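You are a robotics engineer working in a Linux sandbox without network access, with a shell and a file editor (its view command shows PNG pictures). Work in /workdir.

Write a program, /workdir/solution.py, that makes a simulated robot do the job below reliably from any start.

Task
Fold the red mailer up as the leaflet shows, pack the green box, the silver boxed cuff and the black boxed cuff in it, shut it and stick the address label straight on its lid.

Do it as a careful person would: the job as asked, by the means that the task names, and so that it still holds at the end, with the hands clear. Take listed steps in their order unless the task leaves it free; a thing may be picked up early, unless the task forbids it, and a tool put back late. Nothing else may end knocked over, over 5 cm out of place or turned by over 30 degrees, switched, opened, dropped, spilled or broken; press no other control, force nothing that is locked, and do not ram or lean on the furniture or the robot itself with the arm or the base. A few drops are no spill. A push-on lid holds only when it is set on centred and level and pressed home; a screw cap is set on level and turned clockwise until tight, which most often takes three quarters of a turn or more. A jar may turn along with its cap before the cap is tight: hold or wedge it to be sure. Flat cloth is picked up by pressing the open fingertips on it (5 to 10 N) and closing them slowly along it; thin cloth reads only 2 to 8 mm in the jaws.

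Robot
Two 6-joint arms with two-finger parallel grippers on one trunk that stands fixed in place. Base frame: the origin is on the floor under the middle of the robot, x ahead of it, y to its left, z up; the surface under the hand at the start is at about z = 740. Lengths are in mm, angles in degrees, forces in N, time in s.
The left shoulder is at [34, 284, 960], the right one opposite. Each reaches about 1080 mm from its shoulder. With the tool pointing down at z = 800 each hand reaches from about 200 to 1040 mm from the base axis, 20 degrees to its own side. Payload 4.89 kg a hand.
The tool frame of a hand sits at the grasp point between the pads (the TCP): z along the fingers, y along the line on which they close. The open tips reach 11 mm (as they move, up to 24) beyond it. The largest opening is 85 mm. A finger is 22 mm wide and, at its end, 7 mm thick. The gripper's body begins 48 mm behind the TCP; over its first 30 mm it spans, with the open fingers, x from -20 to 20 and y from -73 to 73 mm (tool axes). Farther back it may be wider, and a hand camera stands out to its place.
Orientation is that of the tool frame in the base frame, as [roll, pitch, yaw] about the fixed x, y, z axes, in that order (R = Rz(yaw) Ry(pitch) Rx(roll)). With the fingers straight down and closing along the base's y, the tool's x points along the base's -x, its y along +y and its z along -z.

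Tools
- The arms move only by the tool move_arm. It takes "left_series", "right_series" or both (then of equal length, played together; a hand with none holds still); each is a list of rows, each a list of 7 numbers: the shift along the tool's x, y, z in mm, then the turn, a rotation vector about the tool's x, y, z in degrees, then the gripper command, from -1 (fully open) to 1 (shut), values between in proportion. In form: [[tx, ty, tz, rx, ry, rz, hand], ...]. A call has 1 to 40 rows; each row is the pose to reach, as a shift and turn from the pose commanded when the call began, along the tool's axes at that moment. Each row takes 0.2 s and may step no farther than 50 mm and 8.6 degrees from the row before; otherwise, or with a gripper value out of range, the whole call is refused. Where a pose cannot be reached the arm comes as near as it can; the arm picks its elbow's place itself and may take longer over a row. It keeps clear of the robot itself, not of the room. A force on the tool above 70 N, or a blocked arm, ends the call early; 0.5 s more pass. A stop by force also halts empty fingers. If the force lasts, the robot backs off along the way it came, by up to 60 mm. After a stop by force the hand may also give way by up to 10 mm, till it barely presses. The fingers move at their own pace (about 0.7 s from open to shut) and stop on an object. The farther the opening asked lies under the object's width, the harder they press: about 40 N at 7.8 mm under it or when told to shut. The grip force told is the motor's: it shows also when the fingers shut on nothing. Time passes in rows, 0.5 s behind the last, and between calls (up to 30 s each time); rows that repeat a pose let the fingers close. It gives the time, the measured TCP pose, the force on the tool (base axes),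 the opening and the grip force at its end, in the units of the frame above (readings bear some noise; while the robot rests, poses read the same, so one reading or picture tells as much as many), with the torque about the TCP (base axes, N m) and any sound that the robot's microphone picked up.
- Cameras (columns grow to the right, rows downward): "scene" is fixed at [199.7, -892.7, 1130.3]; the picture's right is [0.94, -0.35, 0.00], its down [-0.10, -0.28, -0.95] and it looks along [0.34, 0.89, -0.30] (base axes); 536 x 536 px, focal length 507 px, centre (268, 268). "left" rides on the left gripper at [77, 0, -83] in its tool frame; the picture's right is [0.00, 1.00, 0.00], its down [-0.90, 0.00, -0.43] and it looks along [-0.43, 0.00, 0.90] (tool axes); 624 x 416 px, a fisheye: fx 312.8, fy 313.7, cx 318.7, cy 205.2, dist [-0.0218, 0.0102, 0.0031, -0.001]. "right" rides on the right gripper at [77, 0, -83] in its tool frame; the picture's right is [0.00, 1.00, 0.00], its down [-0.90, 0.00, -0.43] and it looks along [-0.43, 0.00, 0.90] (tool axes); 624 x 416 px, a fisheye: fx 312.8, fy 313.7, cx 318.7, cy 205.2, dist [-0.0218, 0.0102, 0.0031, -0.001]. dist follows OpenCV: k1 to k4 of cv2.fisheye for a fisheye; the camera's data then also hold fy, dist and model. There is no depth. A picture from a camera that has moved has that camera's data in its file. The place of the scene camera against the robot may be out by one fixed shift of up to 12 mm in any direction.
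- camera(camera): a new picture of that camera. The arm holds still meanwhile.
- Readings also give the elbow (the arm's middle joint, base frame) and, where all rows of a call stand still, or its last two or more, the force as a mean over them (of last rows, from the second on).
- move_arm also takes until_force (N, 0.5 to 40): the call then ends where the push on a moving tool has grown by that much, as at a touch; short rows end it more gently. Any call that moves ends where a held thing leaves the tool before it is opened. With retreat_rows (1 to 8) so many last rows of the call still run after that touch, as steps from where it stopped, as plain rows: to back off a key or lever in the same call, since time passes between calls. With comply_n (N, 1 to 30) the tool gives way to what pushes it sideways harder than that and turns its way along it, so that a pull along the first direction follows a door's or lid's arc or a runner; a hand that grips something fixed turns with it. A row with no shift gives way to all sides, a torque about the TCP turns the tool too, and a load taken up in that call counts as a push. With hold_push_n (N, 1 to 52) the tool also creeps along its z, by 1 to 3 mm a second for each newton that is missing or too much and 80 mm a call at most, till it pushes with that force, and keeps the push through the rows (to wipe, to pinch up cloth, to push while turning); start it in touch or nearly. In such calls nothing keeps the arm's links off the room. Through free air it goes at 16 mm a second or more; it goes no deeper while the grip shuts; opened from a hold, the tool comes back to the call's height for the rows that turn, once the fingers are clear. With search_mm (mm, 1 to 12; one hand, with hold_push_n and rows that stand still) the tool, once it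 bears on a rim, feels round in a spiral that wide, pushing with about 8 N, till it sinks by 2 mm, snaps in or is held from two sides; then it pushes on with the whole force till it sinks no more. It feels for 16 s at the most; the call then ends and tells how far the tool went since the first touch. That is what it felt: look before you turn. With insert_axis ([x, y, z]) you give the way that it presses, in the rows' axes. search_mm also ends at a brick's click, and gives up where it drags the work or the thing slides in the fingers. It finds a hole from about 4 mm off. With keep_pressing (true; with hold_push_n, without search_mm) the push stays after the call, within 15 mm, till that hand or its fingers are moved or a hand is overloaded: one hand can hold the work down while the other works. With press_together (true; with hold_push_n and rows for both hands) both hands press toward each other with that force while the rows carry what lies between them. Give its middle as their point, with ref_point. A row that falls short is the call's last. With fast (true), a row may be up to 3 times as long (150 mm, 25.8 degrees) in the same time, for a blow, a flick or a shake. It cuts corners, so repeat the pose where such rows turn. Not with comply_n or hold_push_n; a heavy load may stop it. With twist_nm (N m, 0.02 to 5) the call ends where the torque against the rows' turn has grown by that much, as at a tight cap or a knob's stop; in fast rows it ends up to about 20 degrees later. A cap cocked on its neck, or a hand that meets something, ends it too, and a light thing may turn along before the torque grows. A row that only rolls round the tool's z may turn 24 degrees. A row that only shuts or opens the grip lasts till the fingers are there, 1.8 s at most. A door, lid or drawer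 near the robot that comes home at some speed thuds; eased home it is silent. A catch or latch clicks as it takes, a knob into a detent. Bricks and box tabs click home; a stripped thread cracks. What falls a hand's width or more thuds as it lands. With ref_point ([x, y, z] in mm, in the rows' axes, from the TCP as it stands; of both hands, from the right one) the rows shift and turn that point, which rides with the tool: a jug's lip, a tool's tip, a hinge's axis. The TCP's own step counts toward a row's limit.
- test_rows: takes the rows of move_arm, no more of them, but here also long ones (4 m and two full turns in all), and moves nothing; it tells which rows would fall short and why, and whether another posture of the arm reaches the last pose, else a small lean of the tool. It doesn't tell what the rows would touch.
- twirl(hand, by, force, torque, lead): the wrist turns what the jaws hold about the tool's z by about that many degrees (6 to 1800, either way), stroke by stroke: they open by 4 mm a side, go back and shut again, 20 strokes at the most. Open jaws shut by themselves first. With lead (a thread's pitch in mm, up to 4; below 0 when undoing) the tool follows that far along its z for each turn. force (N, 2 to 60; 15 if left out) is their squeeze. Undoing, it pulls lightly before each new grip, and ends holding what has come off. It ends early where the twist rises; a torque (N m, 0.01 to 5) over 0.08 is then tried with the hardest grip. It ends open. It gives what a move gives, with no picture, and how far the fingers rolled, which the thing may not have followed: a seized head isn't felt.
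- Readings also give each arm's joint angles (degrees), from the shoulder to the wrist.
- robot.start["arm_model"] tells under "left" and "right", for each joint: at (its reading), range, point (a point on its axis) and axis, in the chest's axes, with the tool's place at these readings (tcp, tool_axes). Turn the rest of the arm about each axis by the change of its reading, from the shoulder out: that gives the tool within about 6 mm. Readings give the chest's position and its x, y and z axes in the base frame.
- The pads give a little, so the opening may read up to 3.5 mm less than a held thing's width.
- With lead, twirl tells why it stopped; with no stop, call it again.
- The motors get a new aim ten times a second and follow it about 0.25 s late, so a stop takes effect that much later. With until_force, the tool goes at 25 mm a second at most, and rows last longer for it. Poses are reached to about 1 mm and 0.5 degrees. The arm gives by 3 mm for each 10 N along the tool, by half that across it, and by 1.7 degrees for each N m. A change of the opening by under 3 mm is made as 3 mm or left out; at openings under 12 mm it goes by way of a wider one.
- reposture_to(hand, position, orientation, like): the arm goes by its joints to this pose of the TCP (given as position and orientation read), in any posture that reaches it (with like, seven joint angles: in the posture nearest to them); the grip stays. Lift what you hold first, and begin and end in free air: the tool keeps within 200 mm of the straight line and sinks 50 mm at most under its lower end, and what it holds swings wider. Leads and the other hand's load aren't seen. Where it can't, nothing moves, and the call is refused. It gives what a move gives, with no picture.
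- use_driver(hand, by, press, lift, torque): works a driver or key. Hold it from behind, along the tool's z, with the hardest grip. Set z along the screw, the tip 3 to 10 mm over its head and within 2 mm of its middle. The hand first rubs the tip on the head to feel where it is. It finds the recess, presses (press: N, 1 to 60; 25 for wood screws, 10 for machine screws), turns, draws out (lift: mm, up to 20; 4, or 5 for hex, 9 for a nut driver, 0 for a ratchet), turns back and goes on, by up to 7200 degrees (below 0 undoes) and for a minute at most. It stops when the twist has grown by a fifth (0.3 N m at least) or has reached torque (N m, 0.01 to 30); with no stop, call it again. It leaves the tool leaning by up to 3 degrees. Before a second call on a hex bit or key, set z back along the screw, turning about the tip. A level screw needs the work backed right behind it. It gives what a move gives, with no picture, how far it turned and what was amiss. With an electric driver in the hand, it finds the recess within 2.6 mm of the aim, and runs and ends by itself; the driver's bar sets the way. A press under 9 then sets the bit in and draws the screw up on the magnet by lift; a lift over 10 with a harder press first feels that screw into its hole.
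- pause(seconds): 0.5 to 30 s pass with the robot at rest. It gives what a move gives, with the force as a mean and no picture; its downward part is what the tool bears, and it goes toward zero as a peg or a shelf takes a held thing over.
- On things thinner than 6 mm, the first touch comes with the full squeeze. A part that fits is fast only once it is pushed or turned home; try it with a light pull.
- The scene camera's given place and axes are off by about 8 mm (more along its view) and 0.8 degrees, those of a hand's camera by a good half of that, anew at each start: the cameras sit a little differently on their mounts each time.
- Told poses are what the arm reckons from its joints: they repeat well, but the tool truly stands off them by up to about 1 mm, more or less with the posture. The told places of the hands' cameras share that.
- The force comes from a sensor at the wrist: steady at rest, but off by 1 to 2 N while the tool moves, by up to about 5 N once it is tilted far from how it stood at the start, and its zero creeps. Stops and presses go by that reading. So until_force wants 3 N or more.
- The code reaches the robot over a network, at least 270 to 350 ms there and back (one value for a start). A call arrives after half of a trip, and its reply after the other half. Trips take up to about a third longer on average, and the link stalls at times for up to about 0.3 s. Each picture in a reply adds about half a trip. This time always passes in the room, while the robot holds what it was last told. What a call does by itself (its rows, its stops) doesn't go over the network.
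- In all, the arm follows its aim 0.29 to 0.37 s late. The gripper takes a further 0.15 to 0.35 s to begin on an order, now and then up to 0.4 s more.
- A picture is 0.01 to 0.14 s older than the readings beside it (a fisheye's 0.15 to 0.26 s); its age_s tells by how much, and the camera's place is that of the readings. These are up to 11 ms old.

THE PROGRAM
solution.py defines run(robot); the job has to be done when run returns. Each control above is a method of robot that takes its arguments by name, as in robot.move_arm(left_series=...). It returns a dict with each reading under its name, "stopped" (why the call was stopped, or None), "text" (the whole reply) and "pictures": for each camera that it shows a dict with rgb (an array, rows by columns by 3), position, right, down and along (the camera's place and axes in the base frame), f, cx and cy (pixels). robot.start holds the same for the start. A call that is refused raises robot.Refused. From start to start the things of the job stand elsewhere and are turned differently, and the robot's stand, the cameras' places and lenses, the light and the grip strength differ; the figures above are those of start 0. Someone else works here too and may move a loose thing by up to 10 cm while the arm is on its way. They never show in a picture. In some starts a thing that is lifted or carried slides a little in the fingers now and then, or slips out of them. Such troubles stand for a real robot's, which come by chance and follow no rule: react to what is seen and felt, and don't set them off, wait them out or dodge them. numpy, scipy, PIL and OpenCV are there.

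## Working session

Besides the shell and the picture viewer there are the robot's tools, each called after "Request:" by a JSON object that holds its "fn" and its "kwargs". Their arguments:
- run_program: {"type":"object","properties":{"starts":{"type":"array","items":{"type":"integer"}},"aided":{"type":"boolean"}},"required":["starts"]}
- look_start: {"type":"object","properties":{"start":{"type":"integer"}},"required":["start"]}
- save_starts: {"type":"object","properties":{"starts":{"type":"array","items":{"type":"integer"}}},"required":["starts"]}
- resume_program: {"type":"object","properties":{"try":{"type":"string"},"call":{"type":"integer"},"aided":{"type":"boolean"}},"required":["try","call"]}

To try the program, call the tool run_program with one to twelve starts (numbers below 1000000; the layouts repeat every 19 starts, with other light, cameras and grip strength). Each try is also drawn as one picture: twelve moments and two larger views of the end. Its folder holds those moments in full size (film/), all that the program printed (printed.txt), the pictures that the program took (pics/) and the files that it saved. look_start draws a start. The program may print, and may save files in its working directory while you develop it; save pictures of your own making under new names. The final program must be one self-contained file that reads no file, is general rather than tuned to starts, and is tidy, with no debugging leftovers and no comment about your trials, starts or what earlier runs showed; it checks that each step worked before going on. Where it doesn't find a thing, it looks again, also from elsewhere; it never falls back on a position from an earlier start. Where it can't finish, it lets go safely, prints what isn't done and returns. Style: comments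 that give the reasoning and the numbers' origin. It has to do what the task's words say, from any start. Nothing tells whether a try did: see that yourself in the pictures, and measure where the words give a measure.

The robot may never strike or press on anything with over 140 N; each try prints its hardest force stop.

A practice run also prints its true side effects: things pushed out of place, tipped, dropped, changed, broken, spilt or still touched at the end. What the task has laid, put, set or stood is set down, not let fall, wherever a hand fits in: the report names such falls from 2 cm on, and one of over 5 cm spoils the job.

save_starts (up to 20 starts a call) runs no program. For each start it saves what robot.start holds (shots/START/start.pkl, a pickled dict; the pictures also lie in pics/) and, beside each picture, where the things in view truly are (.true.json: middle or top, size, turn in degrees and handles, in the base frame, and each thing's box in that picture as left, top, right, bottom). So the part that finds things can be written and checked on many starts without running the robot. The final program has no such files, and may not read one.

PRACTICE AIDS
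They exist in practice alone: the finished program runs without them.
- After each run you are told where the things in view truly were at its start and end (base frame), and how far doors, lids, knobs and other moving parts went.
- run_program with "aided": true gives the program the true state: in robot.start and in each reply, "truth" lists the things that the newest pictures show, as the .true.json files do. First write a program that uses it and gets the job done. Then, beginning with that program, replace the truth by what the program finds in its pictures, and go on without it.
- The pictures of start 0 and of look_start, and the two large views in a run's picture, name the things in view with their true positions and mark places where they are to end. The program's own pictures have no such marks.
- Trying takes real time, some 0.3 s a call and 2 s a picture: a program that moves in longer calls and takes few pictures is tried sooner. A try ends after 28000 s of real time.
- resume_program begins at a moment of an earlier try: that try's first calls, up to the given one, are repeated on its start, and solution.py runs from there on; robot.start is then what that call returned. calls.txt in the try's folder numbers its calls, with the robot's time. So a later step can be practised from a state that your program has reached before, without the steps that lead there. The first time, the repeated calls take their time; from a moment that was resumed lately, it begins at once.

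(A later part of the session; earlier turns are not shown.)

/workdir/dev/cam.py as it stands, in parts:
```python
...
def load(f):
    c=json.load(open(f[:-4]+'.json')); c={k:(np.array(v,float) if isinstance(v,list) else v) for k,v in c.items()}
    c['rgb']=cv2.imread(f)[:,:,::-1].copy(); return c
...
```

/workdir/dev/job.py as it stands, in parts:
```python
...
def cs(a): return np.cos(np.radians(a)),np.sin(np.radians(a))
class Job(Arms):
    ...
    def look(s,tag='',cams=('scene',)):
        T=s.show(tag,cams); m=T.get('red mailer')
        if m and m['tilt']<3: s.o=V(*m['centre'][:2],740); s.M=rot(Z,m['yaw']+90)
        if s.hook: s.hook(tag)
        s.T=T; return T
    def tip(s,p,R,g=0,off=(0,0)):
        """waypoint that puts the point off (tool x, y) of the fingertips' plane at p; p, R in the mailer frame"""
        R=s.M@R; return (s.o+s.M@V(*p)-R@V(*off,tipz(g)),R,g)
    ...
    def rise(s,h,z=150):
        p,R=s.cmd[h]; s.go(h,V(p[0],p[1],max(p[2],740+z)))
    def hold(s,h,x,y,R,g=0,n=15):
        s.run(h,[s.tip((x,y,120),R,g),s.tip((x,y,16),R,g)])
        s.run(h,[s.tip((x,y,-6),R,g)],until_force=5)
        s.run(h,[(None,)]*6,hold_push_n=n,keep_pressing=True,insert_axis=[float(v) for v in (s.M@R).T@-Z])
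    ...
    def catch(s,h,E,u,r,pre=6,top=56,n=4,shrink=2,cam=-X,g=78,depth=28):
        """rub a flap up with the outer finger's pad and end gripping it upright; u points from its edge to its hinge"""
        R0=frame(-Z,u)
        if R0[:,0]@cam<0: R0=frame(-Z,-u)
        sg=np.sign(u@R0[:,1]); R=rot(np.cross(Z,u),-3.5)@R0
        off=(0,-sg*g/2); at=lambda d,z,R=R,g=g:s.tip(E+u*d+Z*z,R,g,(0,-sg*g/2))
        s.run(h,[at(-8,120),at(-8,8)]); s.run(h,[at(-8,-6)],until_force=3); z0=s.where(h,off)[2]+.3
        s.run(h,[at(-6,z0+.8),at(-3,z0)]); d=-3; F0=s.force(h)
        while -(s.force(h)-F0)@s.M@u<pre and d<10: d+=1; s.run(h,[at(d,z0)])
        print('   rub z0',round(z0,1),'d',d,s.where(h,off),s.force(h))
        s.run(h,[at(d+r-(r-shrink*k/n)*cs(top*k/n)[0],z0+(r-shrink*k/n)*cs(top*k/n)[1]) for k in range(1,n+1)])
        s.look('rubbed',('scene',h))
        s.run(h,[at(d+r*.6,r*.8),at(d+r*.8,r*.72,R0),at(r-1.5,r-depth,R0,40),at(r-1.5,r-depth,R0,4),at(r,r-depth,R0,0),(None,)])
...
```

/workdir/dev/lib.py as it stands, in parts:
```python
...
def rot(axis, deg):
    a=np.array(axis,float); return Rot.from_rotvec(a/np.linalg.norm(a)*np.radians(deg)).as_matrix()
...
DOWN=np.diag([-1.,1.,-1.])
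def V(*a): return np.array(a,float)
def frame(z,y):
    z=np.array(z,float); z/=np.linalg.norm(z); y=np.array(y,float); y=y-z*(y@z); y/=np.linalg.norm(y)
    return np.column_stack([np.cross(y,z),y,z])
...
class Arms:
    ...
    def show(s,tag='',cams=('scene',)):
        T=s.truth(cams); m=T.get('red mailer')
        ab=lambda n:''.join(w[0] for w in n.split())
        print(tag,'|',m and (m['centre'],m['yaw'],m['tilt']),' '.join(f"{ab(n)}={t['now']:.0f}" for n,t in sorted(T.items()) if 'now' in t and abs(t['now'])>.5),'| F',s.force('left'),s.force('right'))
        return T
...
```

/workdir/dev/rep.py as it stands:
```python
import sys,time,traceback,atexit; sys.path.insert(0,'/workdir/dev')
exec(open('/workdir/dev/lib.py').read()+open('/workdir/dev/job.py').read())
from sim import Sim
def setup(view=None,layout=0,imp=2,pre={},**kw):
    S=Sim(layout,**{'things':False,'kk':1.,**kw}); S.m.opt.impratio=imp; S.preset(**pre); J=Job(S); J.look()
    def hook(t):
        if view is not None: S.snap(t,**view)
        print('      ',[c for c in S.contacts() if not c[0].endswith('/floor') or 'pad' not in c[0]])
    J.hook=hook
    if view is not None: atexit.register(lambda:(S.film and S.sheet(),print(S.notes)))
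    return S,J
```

```bash
cd /workdir; sed -i "s/        s.look('rubbed',('scene',h))/        s.show('rubbed',(h,))/" dev/job.py; cat > tmp/e.py <<'E'
def run(robot,J=None):
    J=J or Job(robot); J.look('start',('scene','left','right')); y=-35
    J.hold('left',40,y,frame(-Z,X),50,20)
    J.catch('right',V(-145.5,y,0),X,79,cam=-Y); J.show('grip',('right',))
    J.rise('left',120); J.run('left',[J.tip((100,200,220),DOWN)])
    R0=J.M.T@J.cmd['right'][1]
    def G(a,g,r=52):
        c,sn=cs(a); return J.tip((-66.5-r*c,y,1.5+r*sn),rot(Y,a-90)@R0,g)
    J.run('right',[G(a,0) for a in range(97,126,7)]); J.show('125',('right',))
    J.run('right',[G(a,0) for a in (110,95,85)]+[G(85,70),G(78,70)]); J.show('rest',('right',))
    J.run('right',[G(70,70),G(70,4),G(70,0),G(70,0),G(55,0),G(45,0),G(45,70),G(50,70)]); J.show('low',('right',))
E
cat dev/lib.py dev/job.py tmp/e.py > solution.py
cat > tmp/t.py <<'E'
exec(open('/workdir/dev/rep.py').read()); exec(open('/workdir/tmp/e.py').read())
for l in (1,2,5,7,16,18):
  S,J=setup(layout=l,things=True); J.hook=None; run(S,J); print(S.notes)
E
python tmp/t.py | grep -v '^start\|^ |\|^grip'
```

```text
   rub z0 0.7 d 2 [-144.6  -35.     0.9] [-6.2 -1.4  0.2]
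rubbed | ([424.9, 39.2, 741.6], -77.0, 0) fw=58 | F [ 2.5  0.6 20. ] [-1.5 -0.3 -0.1]
125 | ([426.2, 39.6, 743.1], -77.0, 1) bw=1 fw=123 | F [0. 0. 0.] [-0.6 -0.2  1.2]
rest | ([435.6, 42.0, 741.6], -76.5, 0) fw=66 | F [0. 0. 0.] [-0. -0. -0.]
low | ([425.5, 39.0, 741.7], -76.9, 0) fw=49 | F [0. 0. 0.] [0. 0. 0.]
{'near left arm4/right plug': 6.2, 'near left arm5/right plug': 5.7, 'near left link-1/right link-1': 18.2, 'near left link-1/right follower-1': 21.7, 'near left driver-1/right link-1': 21.2, 'near left driver-1/right follower-1': 23.3, 'near left link-1/right back-1': 19.7, 'near left driver-1/right knuckle-1': 23.4, 'near left driver-1/right back-1': 18.7, 'near left arm3/right arm5': 22.5, 'near left arm4/right arm5': 33.0, 'near left palm/right link-1': 20.3, 'near left body/right link-1': 24.7, 'near left body/right follower-1': 13.5, 'near left link-1/right pad-1': 17.7, 'near left driver-1/right pad-1': 11.1, 'near left follower-1/right pad-1': 13.1, 'near left arm3/right body': 18.0, 'near left arm4/right body': 28.5, 'near left arm5/right link-1': 18.2, 'near left palm/right follower-1': 24.1, 'near left body/right driver-1': 23.6, 'near left arm5/right driver-1': 17.6, 'near left palm/right knuckle-1': 4.4, 'near left palm/right pad-1': 0.6, 'near left palm/right back-1': 5.6, 'near left body/right knuckle-1': 3.9, 'near left body/right back-1': 0.7, 'near left knuckle-1/right back-1': 1.2, 'near left knuckle-1/right follower-1': 5.9, 'near left link-1/right knuckle-1': 16.3, 'near left follower-1/right back-1': 13.1, 'near left arm3/right arm4': 14.2, 'near left arm4/right arm4': 17.6, 'near left body/right arm5': 0.2, 'near left arm5/right palm': 0.2, 'near left arm5/right body': 2.4, 'near left arm5/right arm5': 6.7, 'near left link-1/right palm': 3.6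, 'near left link-1/right driver-1': 21.7, 'near left driver-1/right palm': 3.1, 'near left driver-1/right driver-1': 18.2, 'near left link-1/right body': 4.1, 'near left driver-1/right body': 3.5, 'near left follower-1/right link-1': 14.8, 'near left follower-1/right driver-1': 16.6, 'near right arm3/trunk': 44.9, 'near right arm4/trunk': 56.8}
   rub z0 0.7 d 2 [-144.6  -35.     0.9] [-5.9 -2.2  0.2]
rubbed | ([436.9, -101.7, 741.6], -70.0, 0) fw=58 | F [ 2.4  0.9 20. ] [-1.4 -0.5 -0.1]
125 | ([438.2, -101.2, 743.1], -70.0, 1) bw=1 fw=123 | F [-0.  0.  0.] [-0.6 -0.3  1.2]
rest | ([444.6, -97.7, 741.6], -70.2, 0) fw=66 | F [0. 0. 0.] [-0. -0. -0.]
low | ([436.1, -100.3, 741.7], -69.9, 0) fw=49 | F [-0. -0.  0.] [0. 0. 0.]
{'near left link-1/right link-1': 18.3, 'near left link-1/right follower-1': 21.7, 'near left driver-1/right link-1': 21.2, 'near left driver-1/right follower-1': 23.3, 'near left link-1/right back-1': 19.6, 'near left driver-1/right knuckle-1': 23.4, 'near left driver-1/right back-1': 18.6, 'near left palm/right link-1': 20.3, 'near left palm/right follower-1': 24.1, 'near left body/right link-1': 24.7, 'near left body/right follower-1': 13.5, 'near left link-1/right pad-1': 17.8, 'near left driver-1/right pad-1': 11.1, 'near left follower-1/right pad-1': 13.1, 'near left arm5/right link-1': 18.2, 'near left body/right driver-1': 23.6, 'near left arm5/right driver-1': 17.6, 'near left palm/right knuckle-1': 4.5, 'near left palm/right pad-1': 0.6, 'near left palm/right back-1': 5.6, 'near left body/right knuckle-1': 4.0, 'near left body/right back-1': 0.7, 'near left knuckle-1/right back-1': 1.2, 'near left knuckle-1/right follower-1': 5.9, 'near left link-1/right knuckle-1': 16.4, 'near left follower-1/right back-1': 13.1, 'near left arm4/right body':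 13.3, 'near left arm4/right arm5': 17.8, 'near left body/right arm5': 0.1, 'near left arm4/right arm4': 3.0, 'near left arm5/right palm': 0.2, 'near left arm5/right body': 2.4, 'near left arm5/right arm5': 6.6, 'near left link-1/right palm': 3.6, 'near left link-1/right driver-1': 21.7, 'near left driver-1/right palm': 3.1, 'near left driver-1/right driver-1': 18.2, 'near left link-1/right body': 4.1, 'near left driver-1/right body': 3.5, 'near left follower-1/right link-1': 14.8, 'near left follower-1/right driver-1': 16.6, 'near right arm3/trunk': 55.9, 'near right arm4/trunk': 69.9, 'near right arm2/trunk': 24.9}
   rub z0 0.7 d 2 [-144.6  -35.     0.9] [-6.3 -0.7  0.2]
rubbed | ([514.0, 19.1, 741.6], -84.0, 0) fw=58 | F [ 2.5  0.3 20. ] [-1.5 -0.2 -0.1]
125 | ([515.3, 19.3, 743.1], -84.0, 1) bw=1 fw=123 | F [0. 0. 0.] [-0.7 -0.1  1.2]
rest | ([525.0, 20.6, 741.6], -83.5, 0) fw=66 | F [ 0.  0. -0.] [-0. -0. -0.]
low | ([514.4, 18.8, 741.7], -83.9, 0) fw=49 | F [ 0.  0. -0.] [0. 0. 0.]
{'near left arm4/right plug': 5.6, 'near left arm4/right arm4': 30.3, 'near left arm4/right arm5': 43.5, 'near left arm3/right arm5': 36.0, 'near left link-1/right link-1': 18.3, 'near left link-1/right follower-1': 21.7, 'near left driver-1/right link-1': 21.1, 'near left driver-1/right follower-1': 23.3, 'near left arm3/right body': 31.5, 'near left arm3/right arm4': 29.1, 'near left arm4/right body': 39.0, 'near left link-1/right back-1': 19.6, 'near left driver-1/right knuckle-1': 23.4, 'near left driver-1/right back-1': 18.7, 'near left palm/right link-1': 20.3, 'near left palm/right follower-1': 24.1, 'near left body/right link-1': 24.7, 'near left body/right follower-1': 13.5, 'near left link-1/right pad-1': 17.8, 'near left driver-1/right pad-1': 11.1, 'near left follower-1/right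 pad-1': 13.1, 'near left arm5/right link-1': 18.2, 'near left body/right driver-1': 23.6, 'near left arm5/right driver-1': 17.6, 'near left palm/right knuckle-1': 4.4, 'near left palm/right pad-1': 0.6, 'near left palm/right back-1': 5.6, 'near left body/right knuckle-1': 3.9, 'near left body/right back-1': 0.7, 'near left knuckle-1/right back-1': 1.2, 'near left knuckle-1/right follower-1': 5.9, 'near left link-1/right knuckle-1': 16.3, 'near left follower-1/right back-1': 13.1, 'near left body/right arm5': 0.1, 'near left arm5/right palm': 0.1, 'near left arm5/right body': 2.3, 'near left arm5/right arm5': 6.6, 'near left link-1/right palm': 3.6, 'near left link-1/right driver-1': 21.7, 'near left driver-1/right palm': 3.1, 'near left driver-1/right driver-1': 18.2, 'near left link-1/right body': 4.1, 'near left driver-1/right body': 3.5, 'near left follower-1/right link-1': 14.8, 'near left follower-1/right driver-1': 16.6, 'near right arm4/trunk': 17.5, 'near right arm3/trunk': 6.1}
   rub z0 0.7 d 2 [-144.6  -35.     0.9] [-6.3 -0.6  0.2]
rubbed | ([485.0, 76.1, 741.6], -85.0, 0) fw=58 | F [ 2.6  0.2 20. ] [-1.6 -0.1 -0.1]
125 | ([486.3, 76.2, 743.1], -85.0, 1) bw=1 fw=123 | F [0. 0. 0.] [-0.7 -0.1  1.2]
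rest | ([496.1, 77.4, 741.6], -84.5, 0) fw=66 | F [ 0.  0. -0.] [-0. -0. -0.]
low | ([485.5, 75.8, 741.7], -84.9, 0) fw=49 | F [-0. -0. -0.] [0. 0. 0.]
{'near left arm4/right plug': 19.5, 'near left arm5/right plug': 3.1, 'near left arm3/right plug': 19.5, 'near left arm3/right body': 38.1, 'near left arm4/right palm': 7.9, 'near left arm4/right body': 44.6, 'near left arm3/right palm': 7.6, 'near left arm4/right link-1': 2.9, 'near left arm4/right driver-1': 3.7, 'near left arm4/right arm5': 49.1, 'near left arm4/right arm4': 36.9, 'near left arm3/right arm4': 36.4, 'near left arm3/right arm5': 42.6, 'near left link-1/right link-1': 18.3, 'near left link-1/right follower-1': 21.7, 'near left link-1/right back-1': 19.6, 'near left driver-1/right knuckle-1': 23.4, 'near left driver-1/right link-1': 21.2, 'near left driver-1/right back-1': 18.7, 'near left driver-1/right follower-1': 23.2, 'near left palm/right link-1': 20.3, 'near left palm/right follower-1': 24.1, 'near left body/right link-1': 24.7, 'near left body/right follower-1': 13.5, 'near left link-1/right pad-1': 17.8, 'near left driver-1/right pad-1': 11.1, 'near left follower-1/right pad-1': 13.1, 'near left arm5/right link-1': 18.3, 'near left body/right driver-1': 23.6, 'near left arm5/right driver-1': 17.6, 'near left palm/right knuckle-1': 4.5, 'near left palm/right pad-1': 0.6, 'near left palm/right back-1': 5.6, 'near left body/right knuckle-1': 4.0, 'near left body/right back-1': 0.7, 'near left knuckle-1/right back-1': 1.2, 'near left knuckle-1/right follower-1': 5.9, 'near left link-1/right knuckle-1': 16.3, 'near left follower-1/right back-1': 13.1, 'near left body/right arm5': 0.2, 'near left arm5/right palm': 0.2, 'near left arm5/right body': 2.4, 'near left arm5/right arm5': 6.7, 'near left link-1/right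 palm': 3.6, 'near left link-1/right driver-1': 21.7, 'near left driver-1/right driver-1': 18.2, 'near left link-1/right body': 4.1, 'near left driver-1/right palm': 2.8, 'near left driver-1/right body': 3.5, 'near left follower-1/right link-1': 14.8, 'near left follower-1/right driver-1': 16.6, 'near right arm3/trunk': 26.4, 'near right arm4/trunk': 39.3}
   rub z0 0.7 d 2 [-144.6  -35.     0.9] [-6.3 -0.7  0.1]
rubbed | ([521.0, 25.1, 741.6], -84.0, 0) fw=58 | F [ 2.6  0.3 20. ] [-1.5 -0.2 -0.1]
125 | ([522.3, 25.3, 743.1], -84.0, 1) bw=1 fw=123 | F [0. 0. 0.] [-0.7 -0.1  1.2]
rest | ([532.1, 26.6, 741.6], -83.5, 0) fw=66 | F [-0. -0.  0.] [-0. -0. -0.]
low | ([521.5, 24.8, 741.7], -83.9, 0) fw=49 | F [-0. -0.  0.] [0. 0. 0.]
{'near left arm4/right plug': 8.6, 'near left arm3/right plug': 5.6, 'near left arm4/right arm5': 44.5, 'near left arm4/right arm4': 31.4, 'near left arm3/right arm4': 30.4, 'near left arm3/right arm5': 37.1, 'near left link-1/right link-1': 18.3, 'near left link-1/right follower-1': 21.7, 'near left driver-1/right follower-1': 23.2, 'near left arm3/right body': 32.7, 'near left arm4/right body': 40.0, 'near left link-1/right back-1': 19.6, 'near left driver-1/right knuckle-1': 23.4, 'near left driver-1/right link-1': 21.1, 'near left driver-1/right back-1': 18.7, 'near left palm/right link-1': 20.3, 'near left palm/right follower-1': 24.1, 'near left body/right link-1': 24.7, 'near left body/right follower-1': 13.5, 'near left link-1/right pad-1': 17.8, 'near left driver-1/right pad-1': 11.1, 'near left follower-1/right pad-1': 13.1, 'near left arm5/right link-1': 18.2, 'near left body/right driver-1': 23.6, 'near left arm5/right driver-1': 17.6, 'near left palm/right pad-1': 0.6, 'near left palm/right back-1': 5.6, 'near left body/right knuckle-1':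 3.9, 'near left body/right back-1': 0.7, 'near left knuckle-1/right back-1': 1.2, 'near left knuckle-1/right follower-1': 5.9, 'near left link-1/right knuckle-1': 16.4, 'near left follower-1/right back-1': 13.1, 'near left body/right arm5': 0.1, 'near left arm5/right palm': 0.1, 'near left arm5/right body': 2.3, 'near left arm5/right arm5': 6.6, 'near left link-1/right palm': 3.6, 'near left link-1/right driver-1': 21.7, 'near left driver-1/right palm': 3.1, 'near left driver-1/right driver-1': 18.2, 'near left link-1/right body': 4.1, 'near left driver-1/right body': 3.5, 'near left follower-1/right link-1': 14.8, 'near left follower-1/right driver-1': 16.6, 'near right arm4/trunk': 10.7}
   rub z0 0.7 d 2 [-144.6  -35.     0.9] [-6.2  1.2  0.3]
rubbed | ([345.9, -6.2, 741.6], -101.0, 0) fw=58 | F [ 2.5 -0.5 20. ] [-1.5  0.3 -0.1]
125 | ([347.3, -6.4, 743.1], -101.0, 1) bw=1 fw=123 | F [0. 0. 0.] [-0.7  0.1  1.2]
rest | ([357.0, -8.0, 741.6], -100.5, 0) fw=66 | F [ 0. -0.  0.] [-0.  0. -0.]
low | ([346.4, -6.6, 741.7], -100.9, 0) fw=49 | F [-0.  0.  0.] [ 0. -0.  0.]
{'near left arm4/right link1': 7.7, 'near left arm4/right follower1': 12.2, 'near left arm5/right knuckle1': 8.9, 'near left arm5/right link1': 12.6, 'near left arm5/right follower1': 12.8, 'near left arm4/right palm': 12.4, 'near left arm4/right knuckle1': 8.9, 'near left arm5/right palm': 9.7, 'near left arm5/right plug': 30.4, 'near left arm4/right plug': 30.1, 'near left arm5/right body': 9.2, 'near left arm4/right body': 44.2, 'near left body/right knuckle-1': 3.9, 'near left arm3/right plug': 24.7, 'near left arm4/right link-1': 7.1, 'near left arm4/right driver-1': 7.2, 'near left arm5/right knuckle-1': 4.7, 'near left arm5/right link-1': 18.1, 'near left arm5/right driver-1': 17.5, 'near left arm5/right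 follower-1': 4.8, 'near left body/right link-1': 24.7, 'near left body/right follower-1': 13.5, 'near left arm3/right palm': 11.0, 'near left arm3/right body': 37.8, 'near left arm4/right arm5': 48.7, 'near left arm4/right arm4': 36.4, 'near left arm3/right arm4': 35.9, 'near left arm3/right arm5': 42.2, 'near left link-1/right link-1': 18.2, 'near left link-1/right follower-1': 21.7, 'near left driver-1/right link-1': 21.2, 'near left driver-1/right follower-1': 23.2, 'near left link-1/right back-1': 19.7, 'near left driver-1/right knuckle-1': 23.3, 'near left driver-1/right back-1': 18.7, 'near left palm/right link-1': 20.3, 'near left link-1/right pad-1': 17.7, 'near left driver-1/right pad-1': 11.1, 'near left follower-1/right pad-1': 13.1, 'near left palm/right follower-1': 24.1, 'near left body/right driver-1': 23.6, 'near left palm/right knuckle-1': 4.4, 'near left palm/right pad-1': 0.6, 'near left palm/right back-1': 5.6, 'near left body/right back-1': 0.7, 'near left knuckle-1/right follower-1': 5.9, 'near left link-1/right knuckle-1': 16.3, 'near left follower-1/right back-1': 13.1, 'near left body/right arm5': 0.1, 'near left arm5/right arm5': 6.6, 'near left link-1/right palm': 3.6, 'near left link-1/right driver-1': 21.6, 'near left driver-1/right palm': 3.1, 'near left driver-1/right driver-1': 18.2, 'near left link-1/right body': 4.1, 'near left driver-1/right body': 3.5, 'near left follower-1/right link-1': 14.8, 'near left follower-1/right driver-1': 16.6, 'near right body/trunk': 54.8, 'near right arm5/trunk': 39.2}
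```

```bash
cd /workdir; ls; ls dev tmp runs; cat dev/lib.py
```

```text
dev
pics
runs
shots
solution.py
start0
tmp
dev:
base0.py
cam.py
job.py
kin.py
lib.py
rep.py
sim.py
tile.py
top.py

runs:
002_start0
003_start0
004_start0
005_start0
006_start0
007_start0
008_start0
009_start0
010_start0
011_start0
012_start0
013_start0
014_start0
015_start0
016_start0
017_start0
018_start0
019_start0
020_start0
021_start0

tmp:
a.png
b.png
e.py
scenes0.png
scenes1.png
t.py
import numpy as np, cv2, pickle, json
from scipy.spatial.transform import Rotation as Rot
np.set_printoptions(precision=1,suppress=True,linewidth=200)
def rpy(o): return Rot.from_euler('xyz', o, degrees=True).as_matrix()
def rot(axis, deg):
    a=np.array(axis,float); return Rot.from_rotvec(a/np.linalg.norm(a)*np.radians(deg)).as_matrix()
X,Y,Z=np.eye(3)
DOWN=np.diag([-1.,1.,-1.])
def V(*a): return np.array(a,float)
def frame(z,y):
    z=np.array(z,float); z/=np.linalg.norm(z); y=np.array(y,float); y=y-z*(y@z); y/=np.linalg.norm(y)
    return np.column_stack([np.cross(y,z),y,z])
def gcmd(gap): return float(np.clip(1-2*gap/85,-1,1))
class Arms:
    def __init__(s,robot):
        s.r=robot; s.last=robot.start; s.cmd={}; s.gap={}
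        for h in ('left','right'):
            s.cmd[h]=s.pose(h); g=s.last[h+'_finger_gap']; s.gap[h]=0 if g<4 else min(85,g)
    def pose(s,h): return np.array(s.last[h+'_position'],float), rpy(s.last[h+'_orientation'])
    def force(s,h): return np.array(s.last[h+'_force'],float)
    def play(s,step=40,turn=8,**kw):
        W={h:kw.pop(h) for h in ('left','right') if h in kw}
        n=max(len(w) for w in W.values())
        cur={h:(*s.cmd[h],s.gap[h]) for h in W}; rows={h:[] for h in W}
        for i in range(n):
            nxt={}; m=1
            for h in W:
                w=W[h][min(i,len(W[h])-1)]; w=tuple(w)+(None,)*(3-len(w))
                nxt[h]=tuple(c if v is None else v for c,v in zip(cur[h],w))
                m=max(m,np.ceil(np.linalg.norm(nxt[h][0]-cur[h][0])/step-1e-6),np.ceil(np.degrees(Rot.from_matrix(cur[h][1].T@nxt[h][1]).magnitude())/turn-1e-6))
            for h in W:
                (p0,R0,g0),(p1,R1,g1)=cur[h],nxt[h]; rv=Rot.from_matrix(R0.T@R1).as_rotvec()
                for k in range(1,int(m)+1):
                    rows[h].append((p0+(p1-p0)*k/m,R0@Rot.from_rotvec(rv*k/m).as_matrix(),g0+(g1-g0)*k/m))
            cur=nxt
        N=len(next(iter(rows.values())))
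        for a in range(0,N,40):
            args={}
            for h in W:
                p0,R0=s.cmd[h]
                args[h+'_series']=[[*map(float,R0.T@(p-p0)),*map(float,Rot.from_matrix(R0.T@R).as_rotvec(degrees=True)),gcmd(g)] for p,R,g in rows[h][a:a+40]]
            s.last=s.r.move_arm(**args,**kw)
            for h in W:
                p,R,g=rows[h][a:a+40][-1]; s.gap[h]=g
                s.cmd[h]=s.pose(h) if s.last['stopped'] or 'hold_push_n' in kw else (p,R)
            if s.last['stopped']:
                if 'as much as was asked' not in s.last['stopped']: raise RuntimeError(s.last['stopped'])
                break
        return s.last
    def go(s,h,p=None,R=None,g=None,**kw):
        return s.play(**{h:[(None if p is None else np.array(p,float),R,g)]},**kw)
    def truth(s,cams=('scene',)):
        T={}
        for c in cams:
            for t in s.r.camera(camera=c).get('truth',[]): T[t['name'].replace('red mailer ','')]=t
        return T
    def show(s,tag='',cams=('scene',)):
        T=s.truth(cams); m=T.get('red mailer')
        ab=lambda n:''.join(w[0] for w in n.split())
        print(tag,'|',m and (m['centre'],m['yaw'],m['tilt']),' '.join(f"{ab(n)}={t['now']:.0f}" for n,t in sorted(T.items()) if 'now' in t and abs(t['now'])>.5),'| F',s.force('left'),s.force('right'))
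        return T
def tipz(gap): return 11-44+np.sqrt(57.5**2-(37-(85.4-gap)/2)**2)
```

```bash
cd /workdir; cat dev/job.py; cat tmp/e.py
```

```text
HAND={1:'left',-1:'right'}
def cs(a): return np.cos(np.radians(a)),np.sin(np.radians(a))
class Job(Arms):
    def __init__(s,robot):
        super().__init__(robot); s.hook=None; s.z0={'left':0.,'right':0.}
    def look(s,tag='',cams=('scene',)):
        T=s.show(tag,cams); m=T.get('red mailer')
        if m and m['tilt']<3: s.o=V(*m['centre'][:2],740); s.M=rot(Z,m['yaw']+90)
        if s.hook: s.hook(tag)
        s.T=T; return T
    def tip(s,p,R,g=0,off=(0,0)):
        """waypoint that puts the point off (tool x, y) of the fingertips' plane at p; p, R in the mailer frame"""
        R=s.M@R; return (s.o+s.M@V(*p)-R@V(*off,tipz(g)),R,g)
    def where(s,h,off=(0,0)):
        p,R=s.pose(h); return s.M.T@(p+R@V(*off,tipz(min(85,s.last[h+'_finger_gap'])))-s.o)
    def run(s,h,ws,**kw): return s.play(**{h:ws},**kw)
    def rise(s,h,z=150):
        p,R=s.cmd[h]; s.go(h,V(p[0],p[1],max(p[2],740+z)))
    def hold(s,h,x,y,R,g=0,n=15):
        s.run(h,[s.tip((x,y,120),R,g),s.tip((x,y,16),R,g)])
        s.run(h,[s.tip((x,y,-6),R,g)],until_force=5)
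        s.run(h,[(None,)]*6,hold_push_n=n,keep_pressing=True,insert_axis=[float(v) for v in (s.M@R).T@-Z])
    def rub(s,h,E,u,r,R,pre=6,top=48,n=4,shrink=2):
        off=(0,7*np.sign(u@R[:,1])); at=lambda d,z:s.tip(E+u*d+Z*z,R,0,off)
        s.run(h,[at(-8,120),at(-8,8)]); s.run(h,[at(-8,-6)],until_force=3); z0=s.where(h,off)[2]+.3
        s.run(h,[at(-6,z0+.8),at(-3,z0)]); d=-3; F0=s.force(h)
        while -(s.force(h)-F0)@s.M@u<pre and d<10: d+=1; s.run(h,[at(d,z0)])
        print('   rub z0',round(z0,1),'d',d,s.where(h,off),s.force(h))
        s.run(h,[at(d+r-(r-shrink*k/n)*cs(top*k/n)[0],z0+(r-shrink*k/n)*cs(top*k/n)[1]) for k in range(1,n+1)],turn=8)
    def ear(s,sd,e,wall,top=160,z=22,r=45):
        """sd side, e=-1 front +1 back"""
        h=HAND[sd]; c,sn=cs(wall); up=V(e*c,0,sn); inn=V(-e*sn,0,c); H=V(e*66.5,sd*110,1.5)
        def at(a,zz=z,rr=r):
            c,sn=cs(a); d=V(0,sd,0)*c+inn*sn; nrm=V(0,sd,0)*sn-inn*c
            R=rot(Y,-e*np.interp(a,[60,150],[0,18]))@rot(X,-sd*np.interp(a,[60,150],[42,20]))@DOWN
            p=H+up*zz+d*rr+nrm*(1.5+11*abs(nrm[0])+5*abs(nrm[1])); p[2]=zz
            return s.tip(p,R)
        s.run(h,[at(-40,110,r+60),at(-40)]+[at(a) for a in np.arange(-30,top+1,10)],step=30)
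        return at
    def straddle(s,sd,depth=38):
        h=HAND[sd]; R=DOWN
        def at(y,z,g): return s.tip((0,sd*y,z),R,g,(0,-sd*g/2))
        return at
    def two(s,sd,yo,zo,tilt,g):
        return s.tip((0,sd*yo,zo),rot(X,-sd*tilt)@DOWN,g,(0,sd*g/2))
    def inner(s,sd,y,z,tilt,g):
        return s.tip((0,sd*y,z),rot(X,-sd*tilt)@DOWN,g,(0,-sd*(g/2+7)))
    def catch(s,h,E,u,r,pre=6,top=56,n=4,shrink=2,cam=-X,g=78,depth=28):
        """rub a flap up with the outer finger's pad and end gripping it upright; u points from its edge to its hinge"""
        R0=frame(-Z,u)
        if R0[:,0]@cam<0: R0=frame(-Z,-u)
        sg=np.sign(u@R0[:,1]); R=rot(np.cross(Z,u),-3.5)@R0
        off=(0,-sg*g/2); at=lambda d,z,R=R,g=g:s.tip(E+u*d+Z*z,R,g,(0,-sg*g/2))
        s.run(h,[at(-8,120),at(-8,8)]); s.run(h,[at(-8,-6)],until_force=3); z0=s.where(h,off)[2]+.3
        s.run(h,[at(-6,z0+.8),at(-3,z0)]); d=-3; F0=s.force(h)
        while -(s.force(h)-F0)@s.M@u<pre and d<10: d+=1; s.run(h,[at(d,z0)])
        print('   rub z0',round(z0,1),'d',d,s.where(h,off),s.force(h))
        s.run(h,[at(d+r-(r-shrink*k/n)*cs(top*k/n)[0],z0+(r-shrink*k/n)*cs(top*k/n)[1]) for k in range(1,n+1)])
        s.show('rubbed',(h,))
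        s.run(h,[at(d+r*.6,r*.8),at(d+r*.8,r*.72,R0),at(r-1.5,r-depth,R0,40),at(r-1.5,r-depth,R0,4),at(r,r-depth,R0,0),(None,)])
    def side(s,sd,log=lambda t:0):
        h=HAND[sd]; G=lambda y,z,g:s.tip((0,sd*y,z),DOWN,g)
        s.catch(h,V(0,sd*277,0),-sd*Y,80); log('grip')
        s.run(h,[G(113+84*cs(a)[0],52+79*cs(a)[1],0) for a in range(10,91,10)]); log('up')
        s.run(h,[G(113,131,50),G(135,175,70)]); log('free')
        i=lambda *a:s.inner(sd,*a); two=lambda *a:s.two(sd,*a)
        s.run(h,[i(240,165,35,0),i(215,22,35,0),i(175,22,35,0)]+[i(114.5+58*cs(a)[0],58*cs(a)[1],35,0) for a in (30,45,60,75,88)]); log('up')
        s.run(h,[i(116,72,40,25),i(113,82,45,50),i(102,96,45,50),two(115,58,45,55)]); log('two')
    def roll(s,sd,log=lambda t:0):
        h=HAND[sd]; two=lambda *a:s.two(sd,*a)
        for t,g,z in ((20,60,62),(10,55,58),(5,52,53),(0,50,48),(0,42,46),(0,35,44),(0,20,42)):
            s.run(h,[two(114.5,z,t,g)]); log(f'{t} {g}')
            if s.force(h)[2]>22: return False
        r=s.run(h,[two(109.5,42,0,0)]*2); print(r['text'][-200:]); log('pinch'); print(s.last[h+'_finger_gap'])
        s.run(h,[two(125,50,0,30)]*2); log('open')
def run(robot,J=None):
    J=J or Job(robot); J.look('start',('scene','left','right')); y=-35
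    J.hold('left',40,y,frame(-Z,X),50,20)
    J.catch('right',V(-145.5,y,0),X,79,cam=-Y); J.show('grip',('right',))
    J.rise('left',120); J.run('left',[J.tip((100,200,220),DOWN)])
    R0=J.M.T@J.cmd['right'][1]
    def G(a,g,r=52):
        c,sn=cs(a); return J.tip((-66.5-r*c,y,1.5+r*sn),rot(Y,a-90)@R0,g)
    J.run('right',[G(a,0) for a in range(97,126,7)]); J.show('125',('right',))
    J.run('right',[G(a,0) for a in (110,95,85)]+[G(85,70),G(78,70)]); J.show('rest',('right',))
    J.run('right',[G(70,70),G(70,4),G(70,0),G(70,0),G(55,0),G(45,0),G(45,70),G(50,70)]); J.show('low',('right',))
```

View /workdir/start0/pics/000_scene.png

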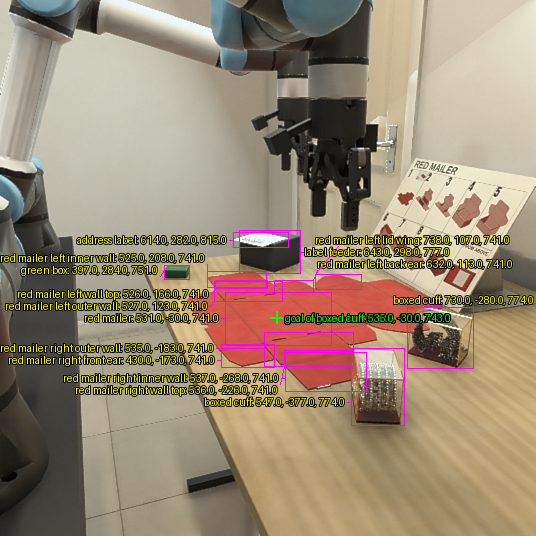

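```bash
cd /workdir; cat dev/cam.py dev/tile.py; ls runs/003_start0/pics; cat runs/016_start0/printed.txt | head -60; python -c "
import json
T=json.load(open('shots/0/pics/000_scene.true.json'))
for t in T['things']: print(t)
"
```

```text
import numpy as np, cv2, json
def load(f):
    c=json.load(open(f[:-4]+'.json')); c={k:(np.array(v,float) if isinstance(v,list) else v) for k,v in c.items()}
    c['rgb']=cv2.imread(f)[:,:,::-1].copy(); return c
def project(c,P):
    d=np.asarray(P,float)-c['position']; x=d@c['right']; y=d@c['down']; z=d@c['along']
    if c.get('model')=='fisheye':
        r=np.hypot(x,y)+1e-9; t=np.arctan2(r,z); k=c['dist']; t2=t*t
        td=t*(1+t2*(k[0]+t2*(k[1]+t2*(k[2]+t2*k[3]))))
        return np.stack([c['cx']+c['f']*td*x/r,c['cy']+c['fy']*td*y/r],-1)
    return np.stack([c['cx']+c['f']*x/z,c['cy']+c['f']*y/z],-1)
def ray(c,uv):
    uv=np.asarray(uv,float); x=(uv[...,0]-c['cx'])/c['f']; y=(uv[...,1]-c['cy'])/c.get('fy',c['f'])
    if c.get('model')=='fisheye':
        td=np.hypot(x,y)+1e-9; t=td.copy(); k=c['dist']
        for _ in range(8):
            t2=t*t; t=td/(1+t2*(k[0]+t2*(k[1]+t2*(k[2]+t2*k[3]))))
        x,y,z=x/td*np.sin(t),y/td*np.sin(t),np.cos(t)
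    else: z=np.ones_like(x)
    return x[...,None]*c['right']+y[...,None]*c['down']+z[...,None]*c['along']
def onz(c,uv,z):
    d=ray(c,uv); return c['position']+d*((z-c['position'][2])/d[...,2])[...,None]
def rectify(c,o,ex,ey,xr,yr,res):
    xs=np.arange(xr[0],xr[1],res); ys=np.arange(yr[0],yr[1],res)
    P=np.array(o,float)+xs[None,:,None]*np.array(ex,float)+ys[:,None,None]*np.array(ey,float)
    uv=project(c,P).astype(np.float32)
    return cv2.remap(c['rgb'],uv[...,0],uv[...,1],cv2.INTER_CUBIC)
import sys,cv2,numpy as np
# usage: tile.py out ncols scale files...
out,nc,sc=sys.argv[1],int(sys.argv[2]),float(sys.argv[3])
ims=[]
for f in sys.argv[4:]:
    im=cv2.imread(f); im=cv2.resize(im,None,fx=sc,fy=sc,interpolation=cv2.INTER_CUBIC if sc>1 else cv2.INTER_AREA)
    cv2.putText(im,f.split('/')[-1],(4,14),0,0.45,(0,255,255),1); ims.append(im)
H=max(i.shape[0] for i in ims); W=max(i.shape[1] for i in ims)
nr=(len(ims)+nc-1)//nc; T=np.zeros((nr*H,nc*W,3),np.uint8)
for k,im in enumerate(ims): T[k//nc*H:k//nc*H+im.shape[0],k%nc*W:k%nc*W+im.shape[1]]=im
cv2.imwrite(out,T)
000_left.json
000_left.png
000_right.json
000_right.png
000_scene.json
000_scene.png
005_right.json
005_right.png
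007_right.json
007_right.png
010_right.json
010_right.png
012_right.json
012_right.png
014_right.json
014_right.png
017_right.json
017_right.png
019_right.json
019_right.png
021_right.json
021_right.png
025_left.json
025_left.png
028_left.json
028_left.png
rest | ([539.0, -30.0, 741.0], -89.0, 0) fw=70 | F [ 4.3  3.1 14.8] [ 1.6 -1.  -1.2]
at 145 | ([540.0, -31.0, 741.0], -88.0, 0) fw=140 lfe=-9 rfe=-9 | F [-0.1  1.7 11.4] [-4.8 -0.8  4.8]
   back | ([540.0, -31.0, 741.0], -88.0, 0) fw=77 lfe=-1 rfe=-1 | F [ 1.   0.4 10.6] [ 1.7 -1.  -0.8]
at 160 | ([542.0, -31.0, 741.0], -88.0, 0) fw=150 lfe=-34 rfe=-34 | F [ 2.7  2.5 10.6] [-10.2  -1.   19.6]
   back | ([542.0, -31.0, 741.0], -88.0, 0) fw=83 lfe=-19 rfe=-19 | F [ 1.1  2.7 12.5] [ 1.8 -1.  -0.8]
at 175 | ([543.0, -31.0, 741.0], -87.0, 0) fw=162 lfe=-78 rfe=-78 | F [ 1.   4.1 12.3] [-7.3  0.7 25.6]
   back | ([543.0, -31.0, 741.0], -87.0, 0) fw=90 lfe=-39 rfe=-39 | F [ 0.7  4.6 12.3] [ 1.8 -0.9 -0.6]
later | ([543.0, -31.0, 741.0], -87.0, 0) fw=90 lfe=-39 rfe=-39 | F [ 0.7  4.6 12.3] [ 1.8 -0.9 -0.6]
{'name': 'red mailer', 'centre': [531.0, -30.0, 741.0], 'size': [226.0, 133.0, 3.0], 'yaw': -89.0, 'tilt': 0, 'foot_top_z': [740.0, 743.0], 'box': [225, 292, 331, 345]}
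{'name': 'green box', 'centre': [397.0, 284.0, 751.0], 'size': [55.0, 40.0, 22.0], 'yaw': -23.0, 'tilt': 0, 'foot_top_z': [740.0, 762.0], 'box': [164, 265, 189, 279]}
{'name': 'red mailer inside', 'top': [535.0, -30.0, 743.0], 'size': [182.0, 106.0], 'yaw': -89.0}
{'name': 'boxed cuff', 'centre': [547.0, -377.0, 774.0], 'size': [84.0, 58.0, 68.0], 'yaw': 65.0, 'tilt': 0, 'foot_top_z': [740.0, 807.0], 'box': [351, 348, 404, 425]}
{'name': 'boxed cuff', 'centre': [730.0, -280.0, 774.0], 'size': [84.0, 58.0, 68.0], 'yaw': -57.0, 'tilt': 0, 'foot_top_z': [740.0, 807.0], 'box': [407, 307, 473, 368]}
{'name': 'address label', 'centre': [614.0, 282.0, 815.0], 'size': [100.0, 100.0, 0.0], 'yaw': -61.0, 'tilt': 0, 'foot_top_z': [814.0, 816.0], 'box': [233, 232, 288, 247]}
{'name': 'red mailer right inner wall', 'centre': [537.0, -268.0, 741.0], 'handles': [[538.0, -299.0, 741.0]], 'moves': 'turns', 'axis': [-1.0, -0.03, 0.0], 'pivot': [536.0, -229.0, 741.0], 'now': 0.0, 'shut_open': [90.0, 0.0], 'box': [285, 352, 366, 391]}
{'name': 'label feeder', 'centre': [643.0, 298.0, 777.0], 'size': [120.0, 118.0, 75.0], 'yaw': -61.0, 'tilt': 0, 'foot_top_z': [740.0, 815.0], 'box': [239, 230, 300, 273]}
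{'name': 'red mailer right wall top', 'centre': [536.0, -226.0, 741.0], 'moves': 'turns', 'axis': [-1.0, -0.03, 0.0], 'pivot': [536.0, -222.0, 741.0], 'now': 0.0, 'shut_open': [90.0, 0.0], 'box': [284, 350, 353, 366]}
{'name': 'red mailer left back ear', 'centre': [632.0, 113.0, 741.0], 'handles': [[627.0, 137.0, 741.0]], 'moves': 'turns', 'axis': [1.0, 0.03, 0.0], 'pivot': [635.0, 83.0, 741.0], 'now': 0.0, 'shut_open': [90.0, 0.0], 'box': [274, 280, 313, 292]}
{'name': 'red mailer right outer wall', 'centre': [535.0, -183.0, 741.0], 'moves': 'turns', 'axis': [-1.0, -0.03, 0.0], 'pivot': [534.0, -143.0, 741.0], 'now': -0.0, 'shut_open': [90.0, 0.0], 'box': [264, 332, 353, 366]}
{'name': 'red mailer left lid wing', 'centre': [738.0, 107.0, 741.0], 'handles': [[750.0, 140.0, 741.0]], 'moves': 'turns', 'axis': [1.0, 0.03, 0.0], 'pivot': [737.0, 78.0, 741.0], 'now': 0.0, 'shut_open': [90.0, 0.0], 'box': [315, 274, 361, 289]}
{'name': 'red mailer left wall top', 'centre': [526.0, 166.0, 741.0], 'moves': 'turns', 'axis': [1.0, 0.03, 0.0], 'pivot': [526.0, 162.0, 741.0], 'now': 0.0, 'shut_open': [90.0, 0.0], 'box': [215, 280, 267, 288]}
{'name': 'red mailer left inner wall', 'centre': [525.0, 208.0, 741.0], 'handles': [[524.0, 239.0, 741.0]], 'moves': 'turns', 'axis': [1.0, 0.03, 0.0], 'pivot': [526.0, 169.0, 741.0], 'now': 0.0, 'shut_open': [90.0, 0.0], 'box': [207, 271, 266, 287]}
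{'name': 'red mailer right front ear', 'centre': [430.0, -173.0, 741.0], 'handles': [[435.0, -197.0, 741.0]], 'moves': 'turns', 'axis': [-1.0, -0.03, 0.0], 'pivot': [427.0, -143.0, 741.0], 'now': -0.0, 'shut_open': [90.0, 0.0], 'box': [221, 344, 274, 367]}
{'name': 'red mailer left outer wall', 'centre': [527.0, 123.0, 741.0], 'moves': 'turns', 'axis': [1.0, 0.03, 0.0], 'pivot': [528.0, 83.0, 741.0], 'now': -0.0, 'shut_open': [90.0, 0.0], 'box': [214, 281, 282, 301]}
```

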